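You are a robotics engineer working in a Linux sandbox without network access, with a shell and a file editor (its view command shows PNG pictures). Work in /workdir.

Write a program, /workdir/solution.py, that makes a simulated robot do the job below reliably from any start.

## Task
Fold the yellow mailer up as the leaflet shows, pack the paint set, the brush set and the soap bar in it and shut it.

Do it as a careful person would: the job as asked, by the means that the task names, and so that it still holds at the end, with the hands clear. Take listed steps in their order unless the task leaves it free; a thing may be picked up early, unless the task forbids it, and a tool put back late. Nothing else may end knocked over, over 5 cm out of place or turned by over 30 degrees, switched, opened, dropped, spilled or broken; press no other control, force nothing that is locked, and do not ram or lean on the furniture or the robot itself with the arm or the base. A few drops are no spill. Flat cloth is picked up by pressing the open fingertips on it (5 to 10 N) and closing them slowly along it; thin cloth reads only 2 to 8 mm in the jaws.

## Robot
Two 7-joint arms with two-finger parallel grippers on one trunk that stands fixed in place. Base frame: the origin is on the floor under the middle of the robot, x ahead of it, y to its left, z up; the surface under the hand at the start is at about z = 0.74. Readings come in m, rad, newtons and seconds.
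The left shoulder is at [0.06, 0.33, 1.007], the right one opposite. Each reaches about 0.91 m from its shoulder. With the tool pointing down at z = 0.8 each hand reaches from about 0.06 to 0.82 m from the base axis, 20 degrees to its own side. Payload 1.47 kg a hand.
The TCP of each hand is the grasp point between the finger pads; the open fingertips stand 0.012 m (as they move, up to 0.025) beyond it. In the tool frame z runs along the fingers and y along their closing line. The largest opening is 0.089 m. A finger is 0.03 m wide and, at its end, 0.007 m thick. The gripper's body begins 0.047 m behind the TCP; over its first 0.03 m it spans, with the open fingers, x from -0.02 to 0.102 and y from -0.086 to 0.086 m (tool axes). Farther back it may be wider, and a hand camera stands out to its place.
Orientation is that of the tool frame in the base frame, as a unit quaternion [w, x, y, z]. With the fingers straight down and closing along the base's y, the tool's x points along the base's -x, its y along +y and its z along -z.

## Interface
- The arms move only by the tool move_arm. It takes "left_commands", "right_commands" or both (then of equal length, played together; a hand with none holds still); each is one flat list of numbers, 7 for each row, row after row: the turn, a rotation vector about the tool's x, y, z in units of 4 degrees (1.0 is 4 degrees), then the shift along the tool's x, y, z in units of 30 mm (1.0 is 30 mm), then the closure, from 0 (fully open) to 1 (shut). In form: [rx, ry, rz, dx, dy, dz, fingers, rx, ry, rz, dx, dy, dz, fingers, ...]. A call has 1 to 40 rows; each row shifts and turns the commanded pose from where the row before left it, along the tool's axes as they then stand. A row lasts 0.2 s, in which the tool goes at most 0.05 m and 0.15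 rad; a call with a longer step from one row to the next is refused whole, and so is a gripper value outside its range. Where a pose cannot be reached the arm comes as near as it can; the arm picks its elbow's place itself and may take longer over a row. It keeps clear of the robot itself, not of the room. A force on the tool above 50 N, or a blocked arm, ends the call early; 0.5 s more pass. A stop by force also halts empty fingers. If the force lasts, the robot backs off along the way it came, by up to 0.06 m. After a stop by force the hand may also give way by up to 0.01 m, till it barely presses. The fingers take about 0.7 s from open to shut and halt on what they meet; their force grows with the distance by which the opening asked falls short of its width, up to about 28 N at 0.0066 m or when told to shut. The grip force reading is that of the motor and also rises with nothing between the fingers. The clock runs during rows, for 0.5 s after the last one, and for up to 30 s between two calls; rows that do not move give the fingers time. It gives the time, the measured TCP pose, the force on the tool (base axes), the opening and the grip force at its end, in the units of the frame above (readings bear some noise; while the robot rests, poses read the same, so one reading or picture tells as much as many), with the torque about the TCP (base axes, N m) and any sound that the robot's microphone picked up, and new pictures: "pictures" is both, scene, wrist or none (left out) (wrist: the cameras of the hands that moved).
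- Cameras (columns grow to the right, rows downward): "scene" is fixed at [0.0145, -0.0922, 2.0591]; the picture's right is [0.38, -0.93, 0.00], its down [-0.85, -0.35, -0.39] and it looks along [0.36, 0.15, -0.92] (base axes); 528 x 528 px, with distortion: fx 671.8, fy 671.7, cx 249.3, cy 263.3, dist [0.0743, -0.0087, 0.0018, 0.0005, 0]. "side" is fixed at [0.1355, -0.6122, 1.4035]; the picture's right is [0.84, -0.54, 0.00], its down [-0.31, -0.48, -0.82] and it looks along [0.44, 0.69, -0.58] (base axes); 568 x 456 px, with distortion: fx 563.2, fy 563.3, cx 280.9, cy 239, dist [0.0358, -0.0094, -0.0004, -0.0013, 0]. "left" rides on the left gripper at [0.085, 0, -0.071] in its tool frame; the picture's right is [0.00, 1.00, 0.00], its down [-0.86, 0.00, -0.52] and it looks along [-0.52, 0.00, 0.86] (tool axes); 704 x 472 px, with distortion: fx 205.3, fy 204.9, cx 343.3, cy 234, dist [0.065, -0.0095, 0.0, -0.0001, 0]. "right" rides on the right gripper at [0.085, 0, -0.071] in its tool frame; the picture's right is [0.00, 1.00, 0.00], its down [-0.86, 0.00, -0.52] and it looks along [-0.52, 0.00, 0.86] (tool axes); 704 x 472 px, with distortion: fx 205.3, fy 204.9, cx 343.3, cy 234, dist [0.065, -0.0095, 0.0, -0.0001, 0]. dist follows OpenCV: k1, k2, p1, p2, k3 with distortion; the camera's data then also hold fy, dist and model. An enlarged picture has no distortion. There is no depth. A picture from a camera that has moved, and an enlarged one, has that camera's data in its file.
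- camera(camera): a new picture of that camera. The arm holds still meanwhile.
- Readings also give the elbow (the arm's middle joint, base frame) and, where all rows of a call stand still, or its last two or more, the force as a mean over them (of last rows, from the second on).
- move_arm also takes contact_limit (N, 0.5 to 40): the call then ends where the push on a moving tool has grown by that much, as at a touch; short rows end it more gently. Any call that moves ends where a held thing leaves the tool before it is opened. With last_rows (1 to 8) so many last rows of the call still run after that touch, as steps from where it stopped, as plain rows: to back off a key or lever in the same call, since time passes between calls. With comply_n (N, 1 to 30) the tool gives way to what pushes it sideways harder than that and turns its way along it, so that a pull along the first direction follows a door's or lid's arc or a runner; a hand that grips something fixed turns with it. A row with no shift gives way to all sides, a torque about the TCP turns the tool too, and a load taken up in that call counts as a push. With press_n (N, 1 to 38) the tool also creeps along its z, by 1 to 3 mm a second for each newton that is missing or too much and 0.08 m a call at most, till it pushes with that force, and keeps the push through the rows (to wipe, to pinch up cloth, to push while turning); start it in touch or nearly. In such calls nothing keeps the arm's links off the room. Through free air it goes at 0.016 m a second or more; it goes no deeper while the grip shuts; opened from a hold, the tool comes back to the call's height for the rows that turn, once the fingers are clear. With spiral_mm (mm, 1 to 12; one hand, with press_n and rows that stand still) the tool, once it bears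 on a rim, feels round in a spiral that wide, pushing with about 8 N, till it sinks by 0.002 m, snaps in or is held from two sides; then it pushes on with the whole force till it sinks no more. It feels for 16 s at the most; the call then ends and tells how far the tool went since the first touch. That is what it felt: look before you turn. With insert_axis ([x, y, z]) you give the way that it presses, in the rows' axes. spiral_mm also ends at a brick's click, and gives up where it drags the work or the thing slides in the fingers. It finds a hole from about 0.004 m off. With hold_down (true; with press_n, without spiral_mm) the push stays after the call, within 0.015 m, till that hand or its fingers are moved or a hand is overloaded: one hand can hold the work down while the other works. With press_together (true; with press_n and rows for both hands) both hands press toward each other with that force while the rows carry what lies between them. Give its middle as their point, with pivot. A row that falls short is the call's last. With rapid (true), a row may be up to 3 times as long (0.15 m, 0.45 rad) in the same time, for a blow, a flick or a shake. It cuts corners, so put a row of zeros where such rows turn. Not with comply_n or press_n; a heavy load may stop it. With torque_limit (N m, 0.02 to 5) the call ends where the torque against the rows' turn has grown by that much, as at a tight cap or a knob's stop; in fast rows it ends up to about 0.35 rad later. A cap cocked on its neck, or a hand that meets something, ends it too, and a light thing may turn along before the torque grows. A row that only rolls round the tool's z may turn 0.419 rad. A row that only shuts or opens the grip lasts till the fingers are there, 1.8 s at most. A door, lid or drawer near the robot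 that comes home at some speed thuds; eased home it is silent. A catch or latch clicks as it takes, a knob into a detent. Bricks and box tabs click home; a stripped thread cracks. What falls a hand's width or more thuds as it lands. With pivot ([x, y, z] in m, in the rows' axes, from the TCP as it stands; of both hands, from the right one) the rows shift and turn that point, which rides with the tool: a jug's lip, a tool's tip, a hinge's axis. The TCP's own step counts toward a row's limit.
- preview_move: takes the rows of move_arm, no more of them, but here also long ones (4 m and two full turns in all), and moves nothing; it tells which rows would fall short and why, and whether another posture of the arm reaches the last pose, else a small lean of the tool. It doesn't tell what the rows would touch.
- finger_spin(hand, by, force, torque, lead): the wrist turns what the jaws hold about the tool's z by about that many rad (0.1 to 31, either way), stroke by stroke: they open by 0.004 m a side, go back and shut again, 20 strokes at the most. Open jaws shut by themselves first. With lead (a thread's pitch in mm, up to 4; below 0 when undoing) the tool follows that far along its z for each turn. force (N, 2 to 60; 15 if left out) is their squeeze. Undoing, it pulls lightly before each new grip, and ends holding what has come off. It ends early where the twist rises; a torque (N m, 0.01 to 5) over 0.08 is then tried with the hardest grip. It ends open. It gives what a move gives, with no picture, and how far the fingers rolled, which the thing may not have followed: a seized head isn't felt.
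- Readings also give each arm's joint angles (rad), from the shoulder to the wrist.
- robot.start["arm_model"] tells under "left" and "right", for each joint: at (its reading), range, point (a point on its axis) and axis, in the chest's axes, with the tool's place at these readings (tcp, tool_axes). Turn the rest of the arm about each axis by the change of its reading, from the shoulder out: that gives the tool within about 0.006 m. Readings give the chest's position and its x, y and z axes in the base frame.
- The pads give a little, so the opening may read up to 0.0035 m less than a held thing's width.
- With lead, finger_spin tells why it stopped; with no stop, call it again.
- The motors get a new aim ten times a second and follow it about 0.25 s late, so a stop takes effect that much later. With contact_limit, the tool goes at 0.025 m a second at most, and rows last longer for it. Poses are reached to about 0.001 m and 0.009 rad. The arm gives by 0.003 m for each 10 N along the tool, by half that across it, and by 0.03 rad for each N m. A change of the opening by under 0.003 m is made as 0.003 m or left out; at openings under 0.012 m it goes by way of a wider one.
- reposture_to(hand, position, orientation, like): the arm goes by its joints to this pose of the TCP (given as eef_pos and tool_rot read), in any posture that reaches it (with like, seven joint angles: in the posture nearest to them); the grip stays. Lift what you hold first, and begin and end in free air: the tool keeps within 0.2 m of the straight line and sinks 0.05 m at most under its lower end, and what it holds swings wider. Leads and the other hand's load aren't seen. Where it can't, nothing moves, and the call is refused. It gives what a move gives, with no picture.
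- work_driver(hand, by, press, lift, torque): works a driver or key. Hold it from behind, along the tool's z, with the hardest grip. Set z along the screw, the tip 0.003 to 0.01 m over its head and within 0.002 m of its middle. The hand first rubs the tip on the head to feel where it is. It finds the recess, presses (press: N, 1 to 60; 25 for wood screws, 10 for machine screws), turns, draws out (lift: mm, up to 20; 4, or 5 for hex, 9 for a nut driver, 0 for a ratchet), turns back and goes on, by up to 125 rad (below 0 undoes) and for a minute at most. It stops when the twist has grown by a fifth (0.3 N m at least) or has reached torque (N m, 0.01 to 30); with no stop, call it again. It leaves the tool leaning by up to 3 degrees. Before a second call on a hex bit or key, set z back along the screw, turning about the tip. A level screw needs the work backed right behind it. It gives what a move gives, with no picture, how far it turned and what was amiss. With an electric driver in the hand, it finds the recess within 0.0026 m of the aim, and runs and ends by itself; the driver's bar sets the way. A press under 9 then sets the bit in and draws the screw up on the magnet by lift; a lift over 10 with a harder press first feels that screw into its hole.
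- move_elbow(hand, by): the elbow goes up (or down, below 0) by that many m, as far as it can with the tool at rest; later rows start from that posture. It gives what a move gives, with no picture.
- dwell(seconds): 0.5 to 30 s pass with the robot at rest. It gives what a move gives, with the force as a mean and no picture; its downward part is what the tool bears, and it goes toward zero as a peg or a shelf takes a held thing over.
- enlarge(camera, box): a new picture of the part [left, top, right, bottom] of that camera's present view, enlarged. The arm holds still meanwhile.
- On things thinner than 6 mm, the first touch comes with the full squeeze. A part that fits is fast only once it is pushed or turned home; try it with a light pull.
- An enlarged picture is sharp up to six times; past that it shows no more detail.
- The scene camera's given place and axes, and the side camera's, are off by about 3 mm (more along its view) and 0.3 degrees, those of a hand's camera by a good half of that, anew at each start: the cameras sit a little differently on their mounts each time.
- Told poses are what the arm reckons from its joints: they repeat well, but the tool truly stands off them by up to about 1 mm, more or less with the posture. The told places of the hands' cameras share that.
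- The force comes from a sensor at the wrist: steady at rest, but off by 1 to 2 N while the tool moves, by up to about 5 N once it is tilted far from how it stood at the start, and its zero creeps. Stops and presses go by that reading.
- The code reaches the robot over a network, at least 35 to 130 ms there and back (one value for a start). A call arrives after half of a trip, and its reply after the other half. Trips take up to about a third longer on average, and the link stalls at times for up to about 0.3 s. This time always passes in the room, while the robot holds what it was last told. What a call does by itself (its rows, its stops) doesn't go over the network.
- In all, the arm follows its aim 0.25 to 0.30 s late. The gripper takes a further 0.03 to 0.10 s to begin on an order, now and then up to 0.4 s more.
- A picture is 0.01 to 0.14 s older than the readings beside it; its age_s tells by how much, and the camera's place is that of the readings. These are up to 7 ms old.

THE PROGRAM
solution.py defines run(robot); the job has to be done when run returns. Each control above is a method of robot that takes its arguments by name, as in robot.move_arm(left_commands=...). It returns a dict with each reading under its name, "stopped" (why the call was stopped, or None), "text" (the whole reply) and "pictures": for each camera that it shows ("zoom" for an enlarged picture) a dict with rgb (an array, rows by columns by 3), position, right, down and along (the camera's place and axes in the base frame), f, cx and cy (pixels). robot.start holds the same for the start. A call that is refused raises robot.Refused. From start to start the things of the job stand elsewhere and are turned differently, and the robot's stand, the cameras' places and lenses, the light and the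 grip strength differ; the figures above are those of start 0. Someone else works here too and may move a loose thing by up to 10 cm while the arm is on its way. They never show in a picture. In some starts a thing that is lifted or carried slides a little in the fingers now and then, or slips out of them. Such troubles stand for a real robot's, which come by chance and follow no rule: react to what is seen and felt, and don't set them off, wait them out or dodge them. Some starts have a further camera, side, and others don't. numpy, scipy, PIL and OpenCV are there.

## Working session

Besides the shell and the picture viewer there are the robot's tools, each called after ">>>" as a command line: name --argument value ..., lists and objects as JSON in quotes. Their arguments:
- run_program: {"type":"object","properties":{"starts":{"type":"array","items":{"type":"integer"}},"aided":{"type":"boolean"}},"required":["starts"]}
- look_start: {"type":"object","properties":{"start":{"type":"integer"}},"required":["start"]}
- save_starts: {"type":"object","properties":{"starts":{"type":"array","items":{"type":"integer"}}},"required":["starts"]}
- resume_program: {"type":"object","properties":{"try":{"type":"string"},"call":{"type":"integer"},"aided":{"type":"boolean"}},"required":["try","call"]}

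Start 0 reads:
clock: 0.0
left_eef_pos: [0.4178, 0.1997, 1.0654]
left_tool_rot: [0.0, 0.0, 1.0, 0.0]
left_ft_force: [0.0, 0.0, 0.0]
left_torque: [0.0, 0.0, 0.0]
left_finger_gap: 0.0887
left_grip_force: 0.1
left_joint angles: [0.665, -0.347, -0.262, 2.094, -0.091, 1.386, -2.709]
left_elbow: [0.0278, 0.373, 1.2999]
right_eef_pos: [0.3757, -0.1105, 1.0778]
right_tool_rot: [0.0, 0.0, 1.0, 0.001]
right_ft_force: [0.0, 0.0, 0.0]
right_torque: [0.0, 0.0, 0.0]
right_finger_gap: 0.0887
right_grip_force: 0.0
right_joint angles: [0.841, -0.326, -0.194, 2.047, -0.063, 1.415, -2.475]
right_elbow: [0.037, -0.3699, 1.3009]
chest position: [-0.0001, 0.0001, 1.0071]
chest axes: [[1.0, -0.0002, 0.0], [0.0002, 1.0, 0.0], [0.0, 0.0, 1.0]]
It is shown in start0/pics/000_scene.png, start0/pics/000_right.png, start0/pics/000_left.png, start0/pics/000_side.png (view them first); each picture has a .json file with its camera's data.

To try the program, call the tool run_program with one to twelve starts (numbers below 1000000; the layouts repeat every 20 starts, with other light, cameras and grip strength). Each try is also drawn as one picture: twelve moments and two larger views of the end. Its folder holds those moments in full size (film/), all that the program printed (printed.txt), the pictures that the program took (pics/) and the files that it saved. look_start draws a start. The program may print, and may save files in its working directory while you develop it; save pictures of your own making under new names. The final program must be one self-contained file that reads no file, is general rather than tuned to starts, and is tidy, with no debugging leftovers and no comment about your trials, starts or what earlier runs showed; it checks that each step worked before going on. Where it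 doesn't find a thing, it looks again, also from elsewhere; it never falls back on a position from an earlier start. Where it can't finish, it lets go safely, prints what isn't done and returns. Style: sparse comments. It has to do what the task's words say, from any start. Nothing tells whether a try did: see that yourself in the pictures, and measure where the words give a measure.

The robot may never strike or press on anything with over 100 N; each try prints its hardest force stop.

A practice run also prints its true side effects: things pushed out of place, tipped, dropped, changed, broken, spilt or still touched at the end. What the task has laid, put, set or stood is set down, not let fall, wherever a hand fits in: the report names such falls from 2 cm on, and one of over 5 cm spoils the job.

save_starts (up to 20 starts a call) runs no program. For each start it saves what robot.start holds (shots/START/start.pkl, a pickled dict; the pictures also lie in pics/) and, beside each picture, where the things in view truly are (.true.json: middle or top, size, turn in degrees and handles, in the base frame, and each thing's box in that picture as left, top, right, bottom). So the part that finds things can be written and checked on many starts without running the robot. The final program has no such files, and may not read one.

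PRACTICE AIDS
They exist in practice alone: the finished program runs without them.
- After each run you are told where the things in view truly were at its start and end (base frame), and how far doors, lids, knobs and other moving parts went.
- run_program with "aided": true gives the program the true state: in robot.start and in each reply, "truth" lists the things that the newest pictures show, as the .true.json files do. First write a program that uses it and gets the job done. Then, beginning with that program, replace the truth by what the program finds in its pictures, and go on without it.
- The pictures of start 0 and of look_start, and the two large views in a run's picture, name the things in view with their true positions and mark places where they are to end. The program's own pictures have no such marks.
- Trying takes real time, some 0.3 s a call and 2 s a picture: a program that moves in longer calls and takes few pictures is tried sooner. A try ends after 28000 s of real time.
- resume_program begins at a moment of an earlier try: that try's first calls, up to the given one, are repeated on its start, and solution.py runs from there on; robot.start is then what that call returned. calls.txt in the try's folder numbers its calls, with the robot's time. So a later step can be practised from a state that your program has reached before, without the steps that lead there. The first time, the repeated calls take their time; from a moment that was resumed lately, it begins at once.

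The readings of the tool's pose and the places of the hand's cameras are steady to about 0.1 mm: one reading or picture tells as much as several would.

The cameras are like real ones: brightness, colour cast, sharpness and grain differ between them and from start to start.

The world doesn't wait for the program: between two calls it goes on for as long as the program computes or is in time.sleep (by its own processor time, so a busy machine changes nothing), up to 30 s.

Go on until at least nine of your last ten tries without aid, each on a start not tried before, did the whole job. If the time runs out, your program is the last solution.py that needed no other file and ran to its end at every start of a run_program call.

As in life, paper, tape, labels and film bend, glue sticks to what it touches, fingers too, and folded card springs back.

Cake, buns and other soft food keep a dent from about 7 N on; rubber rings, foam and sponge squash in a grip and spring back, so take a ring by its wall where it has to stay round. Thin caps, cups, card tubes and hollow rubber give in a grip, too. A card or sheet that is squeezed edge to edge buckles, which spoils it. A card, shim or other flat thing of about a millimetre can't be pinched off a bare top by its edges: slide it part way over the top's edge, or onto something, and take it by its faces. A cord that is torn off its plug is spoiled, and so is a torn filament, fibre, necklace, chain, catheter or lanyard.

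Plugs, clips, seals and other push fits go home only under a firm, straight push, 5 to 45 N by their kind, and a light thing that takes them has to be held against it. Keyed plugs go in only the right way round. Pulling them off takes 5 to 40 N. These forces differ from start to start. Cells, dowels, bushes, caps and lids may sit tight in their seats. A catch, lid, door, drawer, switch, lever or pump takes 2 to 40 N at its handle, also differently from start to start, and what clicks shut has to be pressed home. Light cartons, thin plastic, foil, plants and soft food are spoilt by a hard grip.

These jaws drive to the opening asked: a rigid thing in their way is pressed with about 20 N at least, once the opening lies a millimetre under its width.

```bash
cd /workdir; ls -laR . | head -60; cat start0/pics/*.json; nproc; free -g; python3 -c "import cv2, scipy, numpy; print(cv2.__version__, scipy.__version__, numpy.__version__)"
```

```text
.:
total 16
drwxr-xr-x  4 agent agent 4096 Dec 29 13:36 .
drwxr-xr-x 22 root  root  4096 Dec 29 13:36 ..
drwxr-xr-x  2 agent agent 4096 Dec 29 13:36 pics
drwxr-xr-x  3 agent agent 4096 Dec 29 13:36 start0

./pics:
total 8
drwxr-xr-x 2 agent agent 4096 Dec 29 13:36 .
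drwxr-xr-x 4 agent agent 4096 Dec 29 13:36 ..

./start0:
total 12
drwxr-xr-x 3 agent agent 4096 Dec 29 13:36 .
drwxr-xr-x 4 agent agent 4096 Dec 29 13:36 ..
drwxr-xr-x 2 agent agent 4096 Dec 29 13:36 pics

./start0/pics:
total 1664
drwxr-xr-x 2 agent agent   4096 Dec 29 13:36 .
drwxr-xr-x 3 agent agent   4096 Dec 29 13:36 ..
-rw-r--r-- 1 agent agent    269 Jan  1  1970 000_left.json
-rw-r--r-- 1 agent agent 467802 Jan  1  1970 000_left.png
-rw-r--r-- 1 agent agent    271 Jan  1  1970 000_right.json
-rw-r--r-- 1 agent agent 414023 Jan  1  1970 000_right.png
-rw-r--r-- 1 agent agent    276 Jan  1  1970 000_scene.json
-rw-r--r-- 1 agent agent 434839 Jan  1  1970 000_scene.png
-rw-r--r-- 1 agent agent    279 Jan  1  1970 000_side.json
-rw-r--r-- 1 agent agent 352012 Jan  1  1970 000_side.png
{"position": [0.332, 0.1994, 1.1359], "right": [-0.0006, 1.0, 0.0006], "down": [0.8561, 0.0002, 0.5167], "along": [0.5167, 0.0008, -0.8561], "f": 205.3, "cx": 343.3, "cy": 234.0, "fy": 204.9, "dist": [0.065, -0.0095, 0.0, -0.0001, 0], "model": "radial", "age_s": 0.102}{"position": [0.2897, -0.1103, 1.1487], "right": [-0.0006, 1.0, 0.0006], "down": [0.8556, 0.0001, 0.5177], "along": [0.5177, 0.0009, -0.8556], "f": 205.3, "cx": 343.3, "cy": 234.0, "fy": 204.9, "dist": [0.065, -0.0095, 0.0, -0.0001, 0], "model": "radial", "age_s": 0.082}{"position": [0.0145, -0.0922, 2.0591], "right": [0.3782, -0.9257, 0.0], "down": [-0.851, -0.3477, -0.3936], "along": [0.3644, 0.1489, -0.9193], "f": 671.8, "cx": 249.3, "cy": 263.3, "fy": 671.7, "dist": [0.0743, -0.0087, 0.0018, 0.0005, 0], "model": "radial", "age_s": 0.081}{"position": [0.1355, -0.6122, 1.4035], "right": [0.8418, -0.5399, 0.0], "down": [-0.3109, -0.4847, -0.8176], "along": [0.4414, 0.6882, -0.5758], "f": 563.2, "cx": 280.9, "cy": 239.0, "fy":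 563.3, "dist": [0.0358, -0.0094, -0.0004, -0.0013, 0], "model": "radial", "age_s": 0.097}2
               total        used        free      shared  buff/cache   available
Mem:               3           0           3           0           0           3
Swap:              0           0           0
4.12.0 1.16.1 2.3.5
```

View /workdir/start0/pics/000_scene.png

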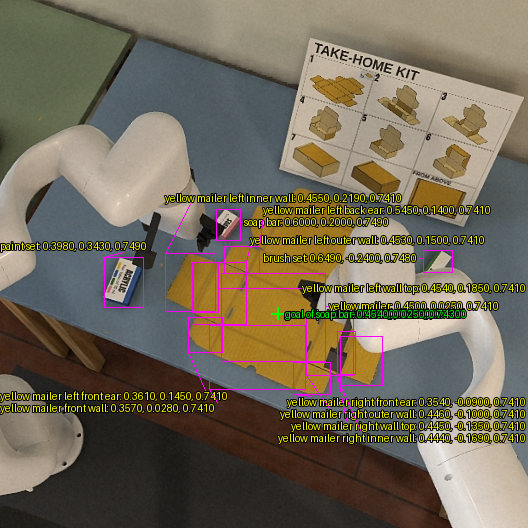

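View /workdir/start0/pics/000_right.png

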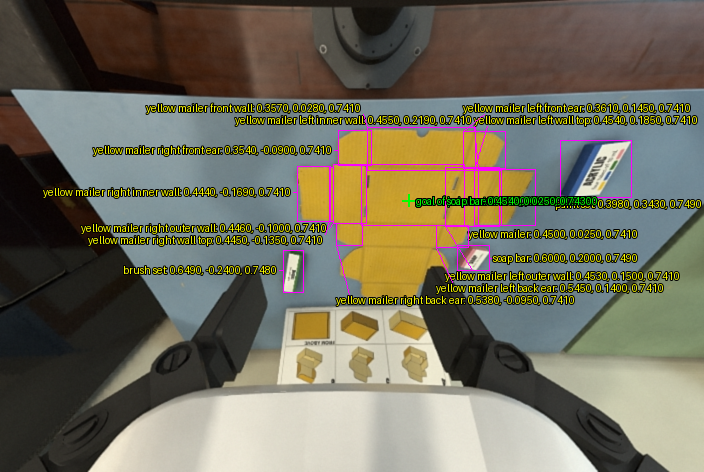

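View /workdir/start0/pics/000_left.png

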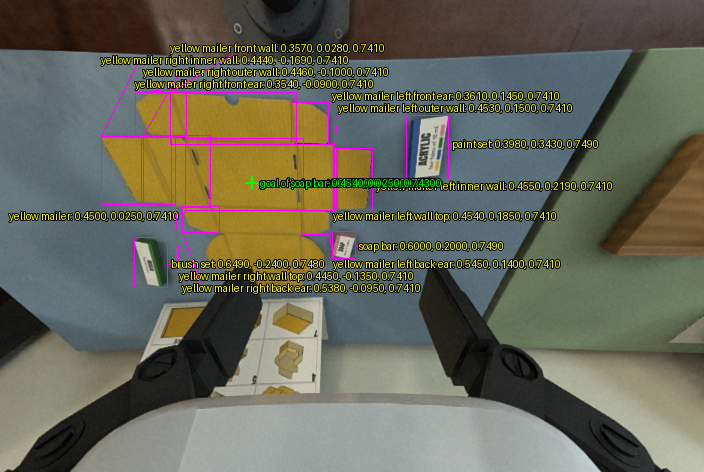

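View /workdir/start0/pics/000_side.png

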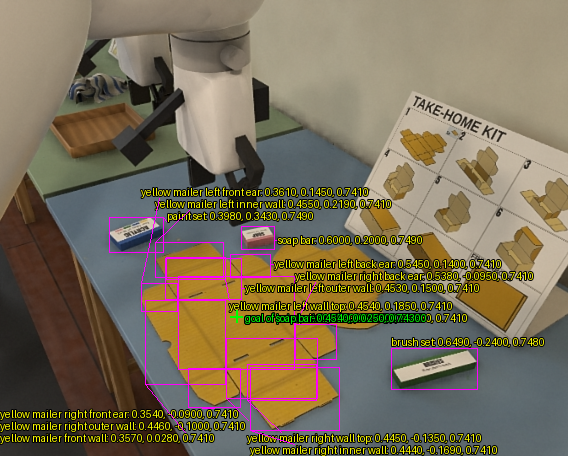

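>>> save_starts --starts '[0,1,2,3,4,5,6,7,8,9,10,11,12,13,14,15,16,17,18,19]'

```text
shots/0: start.pkl, pics/000_scene.true.json, pics/000_right.true.json, pics/000_left.true.json, pics/000_side.true.json
shots/1: start.pkl, pics/000_scene.true.json, pics/000_right.true.json, pics/000_left.true.json, pics/000_side.true.json
shots/2: start.pkl, pics/000_scene.true.json, pics/000_right.true.json, pics/000_left.true.json, pics/000_side.true.json
shots/3: start.pkl, pics/000_scene.true.json, pics/000_right.true.json, pics/000_left.true.json, pics/000_side.true.json
shots/4: start.pkl, pics/000_scene.true.json, pics/000_right.true.json, pics/000_left.true.json, pics/000_side.true.json
shots/5: start.pkl, pics/000_scene.true.json, pics/000_right.true.json, pics/000_left.true.json, pics/000_side.true.json
shots/6: start.pkl, pics/000_scene.true.json, pics/000_right.true.json, pics/000_left.true.json, pics/000_side.true.json
shots/7: start.pkl, pics/000_scene.true.json, pics/000_right.true.json, pics/000_left.true.json, pics/000_side.true.json
shots/8: start.pkl, pics/000_scene.true.json, pics/000_right.true.json, pics/000_left.true.json, pics/000_side.true.json
shots/9: start.pkl, pics/000_scene.true.json, pics/000_right.true.json, pics/000_left.true.json, pics/000_side.true.json
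shots/10: start.pkl, pics/000_scene.true.json, pics/000_right.true.json, pics/000_left.true.json, pics/000_side.true.json
shots/11: start.pkl, pics/000_scene.true.json, pics/000_right.true.json, pics/000_left.true.json, pics/000_side.true.json
shots/12: start.pkl, pics/000_scene.true.json, pics/000_right.true.json, pics/000_left.true.json, pics/000_side.true.json
shots/13: start.pkl, pics/000_scene.true.json, pics/000_right.true.json, pics/000_left.true.json, pics/000_side.true.json
shots/14: start.pkl, pics/000_scene.true.json, pics/000_right.true.json, pics/000_left.true.json, pics/000_side.true.json
shots/15: start.pkl, pics/000_scene.true.json, pics/000_right.true.json, pics/000_left.true.json, pics/000_side.true.json
shots/16: start.pkl, pics/000_scene.true.json, pics/000_right.true.json, pics/000_left.true.json, pics/000_side.true.json
shots/17: start.pkl, pics/000_scene.true.json, pics/000_right.true.json, pics/000_left.true.json, pics/000_side.true.json
shots/18: start.pkl, pics/000_scene.true.json, pics/000_right.true.json, pics/000_left.true.json, pics/000_side.true.json
shots/19: start.pkl, pics/000_scene.true.json, pics/000_right.true.json, pics/000_left.true.json, pics/000_side.true.json
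```

```bash
cd /workdir; ls shots/0 shots/0/pics; cat shots/0/pics/000_right.true.json; echo; python3 -c "
import pickle
d=pickle.load(open('shots/0/start.pkl','rb'))
for k,v in d.items():
    if k=='pictures':
        for c,p in v.items(): print(c,{a:(b if a!='rgb' else b.shape) for a,b in p.items()})
    else: print(k,v)
"
```

```text
shots/0:
pics
start.pkl

shots/0/pics:
000_left.json
000_left.png
000_left.true.json
000_right.json
000_right.png
000_right.true.json
000_scene.json
000_scene.png
000_scene.true.json
000_side.json
000_side.png
000_side.true.json
{"time_s": 0.0, "things": [{"name": "yellow mailer", "centre": [0.45, 0.025, 0.741], "size": [0.186, 0.123, 0.003], "yaw": -92.0, "tilt": 0, "foot_top_z": [0.74, 0.743], "box": [361, 164, 464, 225]}, {"name": "paint set", "centre": [0.398, 0.343, 0.749], "size": [0.092, 0.052, 0.018], "yaw": -175.0, "tilt": 0, "foot_top_z": [0.74, 0.758], "box": [560, 140, 631, 197]}, {"name": "yellow mailer inside", "top": [0.454, 0.025, 0.743], "size": [0.142, 0.096], "yaw": -92.0}, {"name": "brush set", "centre": [0.649, -0.24, 0.748], "size": [0.128, 0.03, 0.016], "yaw": -14.0, "tilt": 0, "foot_top_z": [0.74, 0.756], "box": [283, 250, 303, 292]}, {"name": "soap bar", "centre": [0.6, 0.2, 0.749], "size": [0.056, 0.04, 0.018], "yaw": 167.0, "tilt": 0, "foot_top_z": [0.74, 0.758], "box": [457, 245, 489, 270]}, {"name": "yellow mailer left wall top", "centre": [0.454, 0.185, 0.741], "moves": "turns", "axis": [1.0, -0.03, 0.0], "pivot": [0.454, 0.181, 0.741], "now": 0.0, "shut_open": [90.0, 0.0], "box": [474, 170, 501, 225]}, {"name": "yellow mailer left inner wall", "centre": [0.455, 0.219, 0.741], "handles": [[0.456, 0.242, 0.741]], "moves": "turns", "axis": [1.0, -0.03, 0.0], "pivot": [0.455, 0.188, 0.741], "now": 0.0, "shut_open":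 [90.0, 0.0], "box": [478, 169, 535, 225]}, {"name": "yellow mailer left outer wall", "centre": [0.453, 0.15, 0.741], "moves": "turns", "axis": [1.0, -0.03, 0.0], "pivot": [0.452, 0.118, 0.741], "now": 0.0, "shut_open": [90.0, 0.0], "box": [445, 167, 499, 226]}, {"name": "yellow mailer left front ear", "centre": [0.361, 0.145, 0.741], "handles": [[0.366, 0.167, 0.741]], "moves": "turns", "axis": [1.0, -0.03, 0.0], "pivot": [0.359, 0.118, 0.741], "now": -0.0, "shut_open": [90.0, 0.0], "box": [463, 131, 505, 168]}, {"name": "yellow mailer right front ear", "centre": [0.354, -0.09, 0.741], "handles": [[0.358, -0.112, 0.741]], "moves": "turns", "axis": [-1.0, 0.03, 0.0], "pivot": [0.353, -0.062, 0.741], "now": -0.0, "shut_open": [90.0, 0.0], "box": [338, 130, 371, 165]}, {"name": "yellow mailer right outer wall", "centre": [0.446, -0.1, 0.741], "moves": "turns", "axis": [-1.0, 0.03, 0.0], "pivot": [0.447, -0.068, 0.741], "now": 0.0, "shut_open": [90.0, 0.0], "box": [333, 164, 366, 223]}, {"name": "yellow mailer right wall top", "centre": [0.445, -0.135, 0.741], "moves": "turns", "axis": [-1.0, 0.03, 0.0], "pivot": [0.445, -0.131, 0.741], "now": 0.0, "shut_open": [90.0, 0.0], "box": [329, 167, 333, 221]}, {"name": "yellow mailer right inner wall", "centre": [0.444, -0.169, 0.741], "handles": [[0.443, -0.192, 0.741]], "moves": "turns", "axis": [-1.0, 0.03, 0.0], "pivot": [0.445, -0.138, 0.741], "now": 0.0, "shut_open": [90.0, 0.0], "box": [297, 166, 330, 221]}, {"name": "yellow mailer left back ear", "centre": [0.545, 0.14, 0.741], "handles": [[0.541, 0.162, 0.741]], "moves": "turns", "axis": [1.0, -0.03, 0.0], "pivot": [0.546, 0.112, 0.741], "now": 0.0, "shut_open": [90.0, 0.0], "box": [436, 225, 468, 247]}, {"name": "yellow mailer front wall", "centre": [0.357, 0.028, 0.741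], "moves": "turns", "axis": [0.03, 1.0, 0.0], "pivot": [0.388, 0.027, 0.741], "now": 0.0, "shut_open": [90.0, 0.0], "box": [367, 127, 475, 170]}, {"name": "yellow mailer right back ear", "centre": [0.538, -0.095, 0.741], "handles": [[0.533, -0.117, 0.741]], "moves": "turns", "axis": [-1.0, 0.03, 0.0], "pivot": [0.541, -0.068, 0.741], "now": 0.0, "shut_open": [90.0, 0.0], "box": [336, 223, 362, 245]}]}
stopped None
text clock: 0.0
left_eef_pos: [0.4178, 0.1997, 1.0654]
left_tool_rot: [0.0, 0.0, 1.0, 0.0]
left_ft_force: [0.0, 0.0, 0.0]
left_torque: [0.0, 0.0, 0.0]
left_finger_gap: 0.0887
left_grip_force: 0.1
left_joint angles: [0.665, -0.347, -0.262, 2.094, -0.091, 1.386, -2.709]
left_elbow: [0.0278, 0.373, 1.2999]
right_eef_pos: [0.3757, -0.1105, 1.0778]
right_tool_rot: [0.0, 0.0, 1.0, 0.001]
right_ft_force: [0.0, 0.0, 0.0]
right_torque: [0.0, 0.0, 0.0]
right_finger_gap: 0.0887
right_grip_force: 0.0
right_joint angles: [0.841, -0.326, -0.194, 2.047, -0.063, 1.415, -2.475]
right_elbow: [0.037, -0.3699, 1.3009]
chest position: [-0.0001, 0.0001, 1.0071]
chest axes: [[1.0, -0.0002, 0.0], [0.0002, 1.0, 0.0], [0.0, 0.0, 1.0]]
clock 0.0
left_eef_pos [0.4178, 0.1997, 1.0654]
left_tool_rot [0.0, 0.0, 1.0, 0.0]
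left_ft_force [0.0, 0.0, 0.0]
left_torque [0.0, 0.0, 0.0]
left_finger_gap 0.0887
left_grip_force 0.1
left_joint angles [0.665, -0.347, -0.262, 2.094, -0.091, 1.386, -2.709]
left_elbow [0.0278, 0.373, 1.2999]
right_eef_pos [0.3757, -0.1105, 1.0778]
right_tool_rot [0.0, 0.0, 1.0, 0.001]
right_ft_force [0.0, 0.0, 0.0]
right_torque [0.0, 0.0, 0.0]
right_finger_gap 0.0887
right_grip_force 0.0
right_joint angles [0.841, -0.326, -0.194, 2.047, -0.063, 1.415, -2.475]
right_elbow [0.037, -0.3699, 1.3009]
chest position [-0.0001, 0.0001, 1.0071]
chest axes [[1.0, -0.0002, 0.0], [0.0002, 1.0, 0.0], [0.0, 0.0, 1.0]]
scene {'position': array([ 0.0145, -0.0922,  2.0591]), 'right': array([ 0.3782, -0.9257,  0.    ]), 'down': array([-0.851 , -0.3477, -0.3936]), 'along': array([ 0.3644,  0.1489, -0.9193]), 'f': 671.8, 'cx': 249.3, 'cy': 263.3, 'fy': 671.7, 'dist': array([ 0.0743, -0.0087,  0.0018,  0.0005,  0.    ]), 'model': 'radial', 'age_s': 0.081, 'rgb': (528, 528, 3)}
right {'position': array([ 0.2897, -0.1103,  1.1487]), 'right': array([-6.e-04,  1.e+00,  6.e-04]), 'down': array([8.556e-01, 1.000e-04, 5.177e-01]), 'along': array([ 0.5177,  0.0009, -0.8556]), 'f': 205.3, 'cx': 343.3, 'cy': 234.0, 'fy': 204.9, 'dist': array([ 0.065 , -0.0095,  0.    , -0.0001,  0.    ]), 'model': 'radial', 'age_s': 0.082, 'rgb': (472, 704, 3)}
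left {'position': array([0.332 , 0.1994, 1.1359]), 'right': array([-6.e-04,  1.e+00,  6.e-04]), 'down': array([8.561e-01, 2.000e-04, 5.167e-01]), 'along': array([ 5.167e-01,  8.000e-04, -8.561e-01]), 'f': 205.3, 'cx': 343.3, 'cy': 234.0, 'fy': 204.9, 'dist': array([ 0.065 , -0.0095,  0.    , -0.0001,  0.    ]), 'model': 'radial', 'age_s': 0.102, 'rgb': (472, 704, 3)}
side {'position': array([ 0.1355, -0.6122,  1.4035]), 'right': array([ 0.8418, -0.5399,  0.    ]), 'down': array([-0.3109, -0.4847, -0.8176]), 'along': array([ 0.4414,  0.6882, -0.5758]), 'f': 563.2, 'cx': 280.9, 'cy': 239.0, 'fy': 563.3, 'dist': array([ 0.0358, -0.0094, -0.0004, -0.0013,  0.    ]), 'model': 'radial', 'age_s': 0.097, 'rgb': (456, 568, 3)}
arm_model {'left': {'at': [0.66445, -0.34715, -0.2625, 2.09422, -0.09006, 1.38492, -2.70805], 'range': [[-3.05433, 3.05433], [-2.02458, 2.05949], [-3.05433, 3.05433], [-0.05236, 3.15905], [-3.05433, 3.05433], [-1.65806, 3.10669], [-3.05433, 3.05433]], 'point': [[0.06, 0.33, 0.0], [0.06, 0.33, 0.0], [-0.0185, 0.3915, 0.2755], [0.0274, 0.3728, 0.2928], [0.3488, 0.2317, 0.3051], [0.3488, 0.2317, 0.3051], [0.4177, 0.1998, 0.2081]], 'axis': [[0.0, 0.0, -1.0], [0.6167, 0.7872, 0.0], [0.2679, -0.2099, -0.9403], [0.4034, 0.9107, -0.0883], [-0.8917, 0.413, 0.1854], [0.4202, 0.9074, 0.0], [0.0005, -0.0003, 1.0]], 'slides': [False, False, False, False, False, False, False], 'tcp': [0.4176, 0.1998, 0.0583], 'tool_axes': [[-1.0, 0.0001, 0.0005], [0.0001, 1.0, 0.0003], [-0.0005, 0.0003, -1.0]]}, 'right': {'at': [0.84055, -0.32655, -0.19391, 2.04692, -0.06213, 1.41494, -2.47505], 'range': [[-3.05433, 3.05433], [-2.02458, 2.05949], [-3.05433, 3.05433], [-0.05236, 3.15905], [-3.05433, 3.05433], [-1.65806, 3.10669], [-3.05433, 3.05433]], 'point': [[0.06, -0.33, 0.0], [0.06,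 -0.33, 0.0], [-0.0027, -0.4, 0.2775], [0.0374, -0.3704, 0.294], [0.3157, -0.1577, 0.3176], [0.3157, -0.1577, 0.3176], [0.3755, -0.1106, 0.2207]], 'axis': [[0.0, 0.0, 1.0], [-0.745, 0.667, 0.0], [-0.214, -0.239, 0.9471], [-0.6094, 0.7905, 0.0618], [0.7766, 0.6108, -0.1543], [-0.6181, 0.7861, 0.0004], [0.0005, 0.0009, -1.0]], 'slides': [False, False, False, False, False, False, False], 'tcp': [0.3756, -0.1105, 0.0709], 'tool_axes': [[-1.0, 0.0001, -0.0005], [0.0001, 1.0, 0.0009], [0.0005, 0.0009, -1.0]]}}
```

```bash
cd /workdir; python3 -c "
import json,glob
for s in range(20):
    th={}
    for f in glob.glob(f'shots/{s}/pics/*.true.json'):
        for t in json.load(open(f))['things']: th[t['name']]=t
    print('---',s)
    for n,t in sorted(th.items()):
        if s==0 or 'moves' not in t: print('  ',n,{k:v for k,v in t.items() if k not in('name','box')})
"
python3 -c "
from PIL import Image
for c in ['scene','side']:
  ims=[Image.open(f'/workdir/shots/{s}/pics/000_{c}.png').convert('RGB') for s in range(20)]
  W=Image.new('RGB',(400*5,400*4))
  for i,im in enumerate(ims): W.paste(im.resize((400,400)),(i%5*400,i//5*400))
  W.save(f'/tmp/m_{c}.png')
"
```

```text
--- 0
   brush set {'centre': [0.649, -0.24, 0.748], 'size': [0.128, 0.03, 0.016], 'yaw': -14.0, 'tilt': 0, 'foot_top_z': [0.74, 0.756]}
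   paint set {'centre': [0.398, 0.343, 0.749], 'size': [0.092, 0.052, 0.018], 'yaw': -175.0, 'tilt': 0, 'foot_top_z': [0.74, 0.758]}
   soap bar {'centre': [0.6, 0.2, 0.749], 'size': [0.056, 0.04, 0.018], 'yaw': 167.0, 'tilt': 0, 'foot_top_z': [0.74, 0.758]}
   yellow mailer {'centre': [0.45, 0.025, 0.741], 'size': [0.186, 0.123, 0.003], 'yaw': -92.0, 'tilt': 0, 'foot_top_z': [0.74, 0.743]}
   yellow mailer front wall {'centre': [0.357, 0.028, 0.741], 'moves': 'turns', 'axis': [0.03, 1.0, 0.0], 'pivot': [0.388, 0.027, 0.741], 'now': 0.0, 'shut_open': [90.0, 0.0]}
   yellow mailer inside {'top': [0.454, 0.025, 0.743], 'size': [0.142, 0.096], 'yaw': -92.0}
   yellow mailer left back ear {'centre': [0.545, 0.14, 0.741], 'handles': [[0.541, 0.162, 0.741]], 'moves': 'turns', 'axis': [1.0, -0.03, 0.0], 'pivot': [0.546, 0.112, 0.741], 'now': 0.0, 'shut_open': [90.0, 0.0]}
   yellow mailer left front ear {'centre': [0.361, 0.145, 0.741], 'handles': [[0.366, 0.167, 0.741]], 'moves': 'turns', 'axis': [1.0, -0.03, 0.0], 'pivot': [0.359, 0.118, 0.741], 'now': -0.0, 'shut_open': [90.0, 0.0]}
   yellow mailer left inner wall {'centre': [0.455, 0.219, 0.741], 'handles': [[0.456, 0.242, 0.741]], 'moves': 'turns', 'axis': [1.0, -0.03, 0.0], 'pivot': [0.455, 0.188, 0.741], 'now': 0.0, 'shut_open': [90.0, 0.0]}
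   yellow mailer left outer wall {'centre': [0.453, 0.15, 0.741], 'moves': 'turns', 'axis': [1.0, -0.03, 0.0], 'pivot': [0.452, 0.118, 0.741], 'now': 0.0, 'shut_open': [90.0, 0.0]}
   yellow mailer left wall top {'centre': [0.454, 0.185, 0.741], 'moves': 'turns', 'axis': [1.0, -0.03, 0.0], 'pivot': [0.454, 0.181, 0.741], 'now': 0.0, 'shut_open': [90.0, 0.0]}
   yellow mailer right back ear {'centre': [0.538, -0.095, 0.741], 'handles': [[0.533, -0.117, 0.741]], 'moves': 'turns', 'axis': [-1.0, 0.03, 0.0], 'pivot': [0.541, -0.068, 0.741], 'now': 0.0, 'shut_open': [90.0, 0.0]}
   yellow mailer right front ear {'centre': [0.354, -0.09, 0.741], 'handles': [[0.358, -0.112, 0.741]], 'moves': 'turns', 'axis': [-1.0, 0.03, 0.0], 'pivot': [0.353, -0.062, 0.741], 'now': -0.0, 'shut_open': [90.0, 0.0]}
   yellow mailer right inner wall {'centre': [0.444, -0.169, 0.741], 'handles': [[0.443, -0.192, 0.741]], 'moves': 'turns', 'axis': [-1.0, 0.03, 0.0], 'pivot': [0.445, -0.138, 0.741], 'now': 0.0, 'shut_open': [90.0, 0.0]}
   yellow mailer right outer wall {'centre': [0.446, -0.1, 0.741], 'moves': 'turns', 'axis': [-1.0, 0.03, 0.0], 'pivot': [0.447, -0.068, 0.741], 'now': 0.0, 'shut_open': [90.0, 0.0]}
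   yellow mailer right wall top {'centre': [0.445, -0.135, 0.741], 'moves': 'turns', 'axis': [-1.0, 0.03, 0.0], 'pivot': [0.445, -0.131, 0.741], 'now': 0.0, 'shut_open': [90.0, 0.0]}
--- 1
   brush set {'centre': [0.532, -0.291, 0.748], 'size': [0.128, 0.03, 0.016], 'yaw': -118.0, 'tilt': 0, 'foot_top_z': [0.74, 0.756]}
   paint set {'centre': [0.595, 0.305, 0.749], 'size': [0.092, 0.052, 0.018], 'yaw': 62.0, 'tilt': 0, 'foot_top_z': [0.74, 0.758]}
   soap bar {'centre': [0.406, 0.406, 0.749], 'size': [0.056, 0.04, 0.018], 'yaw': 18.0, 'tilt': 0, 'foot_top_z': [0.74, 0.758]}
   yellow mailer {'centre': [0.512, -0.016, 0.741], 'size': [0.186, 0.123, 0.003], 'yaw': -117.0, 'tilt': 0, 'foot_top_z': [0.74, 0.743]}
   yellow mailer inside {'top': [0.515, -0.018, 0.743], 'size': [0.142, 0.096], 'yaw': -117.0}
--- 2
   brush set {'centre': [0.651, -0.304, 0.748], 'size': [0.128, 0.03, 0.016], 'yaw': 147.0, 'tilt': 0, 'foot_top_z': [0.74, 0.756]}
   paint set {'centre': [0.699, 0.333, 0.749], 'size': [0.092, 0.052, 0.018], 'yaw': 50.0, 'tilt': 0, 'foot_top_z': [0.74, 0.758]}
   soap bar {'centre': [0.726, 0.465, 0.749], 'size': [0.056, 0.04, 0.018], 'yaw': -40.0, 'tilt': 0, 'foot_top_z': [0.74, 0.758]}
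   yellow mailer {'centre': [0.526, 0.121, 0.741], 'size': [0.186, 0.123, 0.003], 'yaw': -83.0, 'tilt': 0, 'foot_top_z': [0.74, 0.743]}
   yellow mailer inside {'top': [0.53, 0.122, 0.743], 'size': [0.142, 0.096], 'yaw': -83.0}
--- 3
   brush set {'centre': [0.632, -0.39, 0.748], 'size': [0.128, 0.03, 0.016], 'yaw': 110.0, 'tilt': 0, 'foot_top_z': [0.74, 0.756]}
   paint set {'centre': [0.428, 0.251, 0.749], 'size': [0.092, 0.052, 0.018], 'yaw': 168.0, 'tilt': 0, 'foot_top_z': [0.74, 0.758]}
   soap bar {'centre': [0.57, 0.439, 0.749], 'size': [0.056, 0.04, 0.018], 'yaw': -48.0, 'tilt': 0, 'foot_top_z': [0.74, 0.758]}
   yellow mailer {'centre': [0.495, 0.018, 0.741], 'size': [0.186, 0.123, 0.003], 'yaw': -100.0, 'tilt': 0, 'foot_top_z': [0.74, 0.743]}
   yellow mailer inside {'top': [0.499, 0.018, 0.743], 'size': [0.142, 0.096], 'yaw': -100.0}
--- 4
   brush set {'centre': [0.511, -0.328, 0.748], 'size': [0.128, 0.03, 0.016], 'yaw': 131.0, 'tilt': 0, 'foot_top_z': [0.74, 0.756]}
   paint set {'centre': [0.449, 0.276, 0.749], 'size': [0.092, 0.052, 0.018], 'yaw': -112.0, 'tilt': 0, 'foot_top_z': [0.74, 0.758]}
   soap bar {'centre': [0.559, 0.423, 0.749], 'size': [0.056, 0.04, 0.018], 'yaw': 40.0, 'tilt': 0, 'foot_top_z': [0.74, 0.758]}
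   yellow mailer {'centre': [0.56, 0.035, 0.741], 'size': [0.186, 0.123, 0.003], 'yaw': -83.0, 'tilt': 0, 'foot_top_z': [0.74, 0.743]}
   yellow mailer inside {'top': [0.564, 0.036, 0.743], 'size': [0.142, 0.096], 'yaw': -83.0}
--- 5
   brush set {'centre': [0.714, -0.3, 0.748], 'size': [0.128, 0.03, 0.016], 'yaw': -80.0, 'tilt': 0, 'foot_top_z': [0.74, 0.756]}
   napkin tray {'centre': [0.6, 0.82, 0.755], 'size': [0.225, 0.225, 0.03], 'yaw': -90.0, 'tilt': 0, 'foot_top_z': [0.74, 0.77]}
   paint set {'centre': [0.626, 0.279, 0.749], 'size': [0.092, 0.052, 0.018], 'yaw': -51.0, 'tilt': 0, 'foot_top_z': [0.74, 0.758]}
   soap bar {'centre': [0.684, 0.174, 0.749], 'size': [0.056, 0.04, 0.018], 'yaw': -9.0, 'tilt': 0, 'foot_top_z': [0.74, 0.758]}
   yellow mailer {'centre': [0.525, -0.076, 0.741], 'size': [0.186, 0.123, 0.003], 'yaw': -88.0, 'tilt': 0, 'foot_top_z': [0.74, 0.743]}
   yellow mailer inside {'top': [0.529, -0.076, 0.743], 'size': [0.142, 0.096], 'yaw': -88.0}
--- 6
   brush set {'centre': [0.481, -0.538, 0.748], 'size': [0.128, 0.03, 0.016], 'yaw': -145.0, 'tilt': 0, 'foot_top_z': [0.74, 0.756]}
   paint set {'centre': [0.519, 0.212, 0.749], 'size': [0.092, 0.052, 0.018], 'yaw': 34.0, 'tilt': 0, 'foot_top_z': [0.74, 0.758]}
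   soap bar {'centre': [0.384, 0.183, 0.749], 'size': [0.056, 0.04, 0.018], 'yaw': -144.0, 'tilt': 0, 'foot_top_z': [0.74, 0.758]}
   yellow mailer {'centre': [0.494, -0.164, 0.741], 'size': [0.186, 0.123, 0.003], 'yaw': 3.0, 'tilt': 0, 'foot_top_z': [0.74, 0.743]}
   yellow mailer inside {'top': [0.494, -0.16, 0.743], 'size': [0.142, 0.096], 'yaw': 3.0}
--- 7
   brush set {'centre': [0.354, -0.272, 0.748], 'size': [0.128, 0.03, 0.016], 'yaw': -60.0, 'tilt': 0, 'foot_top_z': [0.74, 0.756]}
   paint set {'centre': [0.402, 0.424, 0.749], 'size': [0.092, 0.052, 0.018], 'yaw': -21.0, 'tilt': 0, 'foot_top_z': [0.74, 0.758]}
   soap bar {'centre': [0.509, 0.372, 0.749], 'size': [0.056, 0.04, 0.018], 'yaw': -100.0, 'tilt': 0, 'foot_top_z': [0.74, 0.758]}
   yellow mailer {'centre': [0.434, 0.061, 0.741], 'size': [0.186, 0.123, 0.003], 'yaw': -92.0, 'tilt': 0, 'foot_top_z': [0.74, 0.743]}
   yellow mailer inside {'top': [0.438, 0.061, 0.743], 'size': [0.142, 0.096], 'yaw': -92.0}
--- 8
   brush set {'centre': [0.573, -0.369, 0.748], 'size': [0.128, 0.03, 0.016], 'yaw': -91.0, 'tilt': 0, 'foot_top_z': [0.74, 0.756]}
   paint set {'centre': [0.732, 0.356, 0.749], 'size': [0.092, 0.052, 0.018], 'yaw': -86.0, 'tilt': 0, 'foot_top_z': [0.74, 0.758]}
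   soap bar {'centre': [0.529, 0.318, 0.749], 'size': [0.056, 0.04, 0.018], 'yaw': 82.0, 'tilt': 0, 'foot_top_z': [0.74, 0.758]}
   yellow mailer {'centre': [0.551, 0.031, 0.741], 'size': [0.186, 0.123, 0.003], 'yaw': -104.0, 'tilt': 0, 'foot_top_z': [0.74, 0.743]}
   yellow mailer inside {'top': [0.555, 0.03, 0.743], 'size': [0.142, 0.096], 'yaw': -104.0}
--- 9
   brush set {'centre': [0.58, -0.431, 0.748], 'size': [0.128, 0.03, 0.016], 'yaw': 9.0, 'tilt': 0, 'foot_top_z': [0.74, 0.756]}
   paint set {'centre': [0.59, 0.293, 0.749], 'size': [0.092, 0.052, 0.018], 'yaw': 24.0, 'tilt': 0, 'foot_top_z': [0.74, 0.758]}
   soap bar {'centre': [0.772, 0.337, 0.749], 'size': [0.056, 0.04, 0.018], 'yaw': 107.0, 'tilt': 0, 'foot_top_z': [0.74, 0.758]}
   yellow mailer {'centre': [0.59, 0.009, 0.741], 'size': [0.186, 0.123, 0.003], 'yaw': -129.0, 'tilt': 0, 'foot_top_z': [0.74, 0.743]}
   yellow mailer inside {'top': [0.593, 0.006, 0.743], 'size': [0.142, 0.096], 'yaw': -129.0}
--- 10
   brush set {'centre': [0.579, -0.353, 0.748], 'size': [0.128, 0.03, 0.016], 'yaw': 174.0, 'tilt': 0, 'foot_top_z': [0.74, 0.756]}
   paint set {'centre': [0.788, 0.374, 0.749], 'size': [0.092, 0.052, 0.018], 'yaw': 14.0, 'tilt': 0, 'foot_top_z': [0.74, 0.758]}
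   soap bar {'centre': [0.745, 0.169, 0.749], 'size': [0.056, 0.04, 0.018], 'yaw': -3.0, 'tilt': 0, 'foot_top_z': [0.74, 0.758]}
   yellow mailer {'centre': [0.556, 0.033, 0.741], 'size': [0.186, 0.123, 0.003], 'yaw': -105.0, 'tilt': 0, 'foot_top_z': [0.74, 0.743]}
   yellow mailer inside {'top': [0.56, 0.032, 0.743], 'size': [0.142, 0.096], 'yaw': -105.0}
--- 11
   brush set {'centre': [0.369, -0.49, 0.748], 'size': [0.128, 0.03, 0.016], 'yaw': 85.0, 'tilt': 0, 'foot_top_z': [0.74, 0.756]}
   paint set {'centre': [0.491, 0.246, 0.749], 'size': [0.092, 0.052, 0.018], 'yaw': 61.0, 'tilt': 0, 'foot_top_z': [0.74, 0.758]}
   soap bar {'centre': [0.585, 0.145, 0.749], 'size': [0.056, 0.04, 0.018], 'yaw': -108.0, 'tilt': 0, 'foot_top_z': [0.74, 0.758]}
   yellow mailer {'centre': [0.454, -0.043, 0.741], 'size': [0.186, 0.123, 0.003], 'yaw': -87.0, 'tilt': 0, 'foot_top_z': [0.74, 0.743]}
   yellow mailer inside {'top': [0.458, -0.043, 0.743], 'size': [0.142, 0.096], 'yaw': -87.0}
--- 12
   brush set {'centre': [0.47, -0.236, 0.748], 'size': [0.128, 0.03, 0.016], 'yaw': 122.0, 'tilt': 0, 'foot_top_z': [0.74, 0.756]}
   paint set {'centre': [0.507, 0.473, 0.749], 'size': [0.092, 0.052, 0.018], 'yaw': 18.0, 'tilt': 0, 'foot_top_z': [0.74, 0.758]}
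   soap bar {'centre': [0.627, 0.465, 0.749], 'size': [0.056, 0.04, 0.018], 'yaw': -31.0, 'tilt': 0, 'foot_top_z': [0.74, 0.758]}
   yellow mailer {'centre': [0.544, 0.091, 0.741], 'size': [0.186, 0.123, 0.003], 'yaw': -122.0, 'tilt': 0, 'foot_top_z': [0.74, 0.743]}
   yellow mailer inside {'top': [0.548, 0.089, 0.743], 'size': [0.142, 0.096], 'yaw': -122.0}
--- 13
   brush set {'centre': [0.376, -0.388, 0.748], 'size': [0.128, 0.03, 0.016], 'yaw': -108.0, 'tilt': 0, 'foot_top_z': [0.74, 0.756]}
   paint set {'centre': [0.495, 0.432, 0.749], 'size': [0.092, 0.052, 0.018], 'yaw': 66.0, 'tilt': 0, 'foot_top_z': [0.74, 0.758]}
   soap bar {'centre': [0.515, 0.271, 0.749], 'size': [0.056, 0.04, 0.018], 'yaw': -168.0, 'tilt': 0, 'foot_top_z': [0.74, 0.758]}
   yellow mailer {'centre': [0.402, -0.009, 0.741], 'size': [0.186, 0.123, 0.003], 'yaw': -65.0, 'tilt': 0, 'foot_top_z': [0.74, 0.743]}
   yellow mailer inside {'top': [0.406, -0.007, 0.743], 'size': [0.142, 0.096], 'yaw': -65.0}
--- 14
   brush set {'centre': [0.543, -0.395, 0.748], 'size': [0.128, 0.03, 0.016], 'yaw': -138.0, 'tilt': 0, 'foot_top_z': [0.74, 0.756]}
   paint set {'centre': [0.479, 0.232, 0.749], 'size': [0.092, 0.052, 0.018], 'yaw': -24.0, 'tilt': 0, 'foot_top_z': [0.74, 0.758]}
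   soap bar {'centre': [0.65, 0.273, 0.749], 'size': [0.056, 0.04, 0.018], 'yaw': 123.0, 'tilt': 0, 'foot_top_z': [0.74, 0.758]}
   yellow mailer {'centre': [0.505, -0.097, 0.741], 'size': [0.186, 0.123, 0.003], 'yaw': -102.0, 'tilt': 0, 'foot_top_z': [0.74, 0.743]}
   yellow mailer inside {'top': [0.508, -0.098, 0.743], 'size': [0.142, 0.096], 'yaw': -102.0}
--- 15
   brush set {'centre': [0.516, -0.281, 0.748], 'size': [0.128, 0.03, 0.016], 'yaw': -173.0, 'tilt': 0, 'foot_top_z': [0.74, 0.756]}
   paint set {'centre': [0.697, 0.336, 0.749], 'size': [0.092, 0.052, 0.018], 'yaw': 89.0, 'tilt': 0, 'foot_top_z': [0.74, 0.758]}
   soap bar {'centre': [0.584, 0.476, 0.749], 'size': [0.056, 0.04, 0.018], 'yaw': 77.0, 'tilt': 0, 'foot_top_z': [0.74, 0.758]}
   yellow mailer {'centre': [0.558, 0.07, 0.741], 'size': [0.186, 0.123, 0.003], 'yaw': -85.0, 'tilt': 0, 'foot_top_z': [0.74, 0.743]}
   yellow mailer inside {'top': [0.562, 0.07, 0.743], 'size': [0.142, 0.096], 'yaw': -85.0}
--- 16
   brush set {'centre': [0.417, -0.283, 0.748], 'size': [0.128, 0.03, 0.016], 'yaw': -87.0, 'tilt': 0, 'foot_top_z': [0.74, 0.756]}
   paint set {'centre': [0.55, 0.302, 0.749], 'size': [0.092, 0.052, 0.018], 'yaw': 77.0, 'tilt': 0, 'foot_top_z': [0.74, 0.758]}
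   soap bar {'centre': [0.521, 0.431, 0.749], 'size': [0.056, 0.04, 0.018], 'yaw': -153.0, 'tilt': 0, 'foot_top_z': [0.74, 0.758]}
   yellow mailer {'centre': [0.392, 0.094, 0.741], 'size': [0.186, 0.123, 0.003], 'yaw': -99.0, 'tilt': 0, 'foot_top_z': [0.74, 0.743]}
   yellow mailer inside {'top': [0.396, 0.093, 0.743], 'size': [0.142, 0.096], 'yaw': -99.0}
--- 17
   brush set {'centre': [0.459, -0.476, 0.748], 'size': [0.128, 0.03, 0.016], 'yaw': -21.0, 'tilt': 0, 'foot_top_z': [0.74, 0.756]}
   paint set {'centre': [0.462, 0.258, 0.749], 'size': [0.092, 0.052, 0.018], 'yaw': 58.0, 'tilt': 0, 'foot_top_z': [0.74, 0.758]}
   soap bar {'centre': [0.602, 0.367, 0.749], 'size': [0.056, 0.04, 0.018], 'yaw': 167.0, 'tilt': 0, 'foot_top_z': [0.74, 0.758]}
   yellow mailer {'centre': [0.474, 0.013, 0.741], 'size': [0.186, 0.123, 0.003], 'yaw': -60.0, 'tilt': 0, 'foot_top_z': [0.74, 0.743]}
   yellow mailer inside {'top': [0.477, 0.015, 0.743], 'size': [0.142, 0.096], 'yaw': -60.0}
--- 18
   brush set {'centre': [0.336, -0.245, 0.748], 'size': [0.128, 0.03, 0.016], 'yaw': -72.0, 'tilt': 0, 'foot_top_z': [0.74, 0.756]}
   paint set {'centre': [0.39, 0.465, 0.749], 'size': [0.092, 0.052, 0.018], 'yaw': 149.0, 'tilt': 0, 'foot_top_z': [0.74, 0.758]}
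   soap bar {'centre': [0.651, 0.383, 0.749], 'size': [0.056, 0.04, 0.018], 'yaw': 110.0, 'tilt': 0, 'foot_top_z': [0.74, 0.758]}
   yellow mailer {'centre': [0.354, 0.093, 0.741], 'size': [0.186, 0.123, 0.003], 'yaw': -93.0, 'tilt': 0, 'foot_top_z': [0.74, 0.743]}
   yellow mailer inside {'top': [0.358, 0.093, 0.743], 'size': [0.142, 0.096], 'yaw': -93.0}
--- 19
   brush set {'centre': [0.631, -0.227, 0.748], 'size': [0.128, 0.03, 0.016], 'yaw': 127.0, 'tilt': 0, 'foot_top_z': [0.74, 0.756]}
   paint set {'centre': [0.6, 0.406, 0.749], 'size': [0.092, 0.052, 0.018], 'yaw': 152.0, 'tilt': 0, 'foot_top_z': [0.74, 0.758]}
   soap bar {'centre': [0.825, 0.364, 0.749], 'size': [0.056, 0.04, 0.018], 'yaw': -159.0, 'tilt': 0, 'foot_top_z': [0.74, 0.758]}
   yellow mailer {'centre': [0.563, 0.087, 0.741], 'size': [0.186, 0.123, 0.003], 'yaw': -78.0, 'tilt': 0, 'foot_top_z': [0.74, 0.743]}
   yellow mailer inside {'top': [0.567, 0.088, 0.743], 'size': [0.142, 0.096], 'yaw': -78.0}
```

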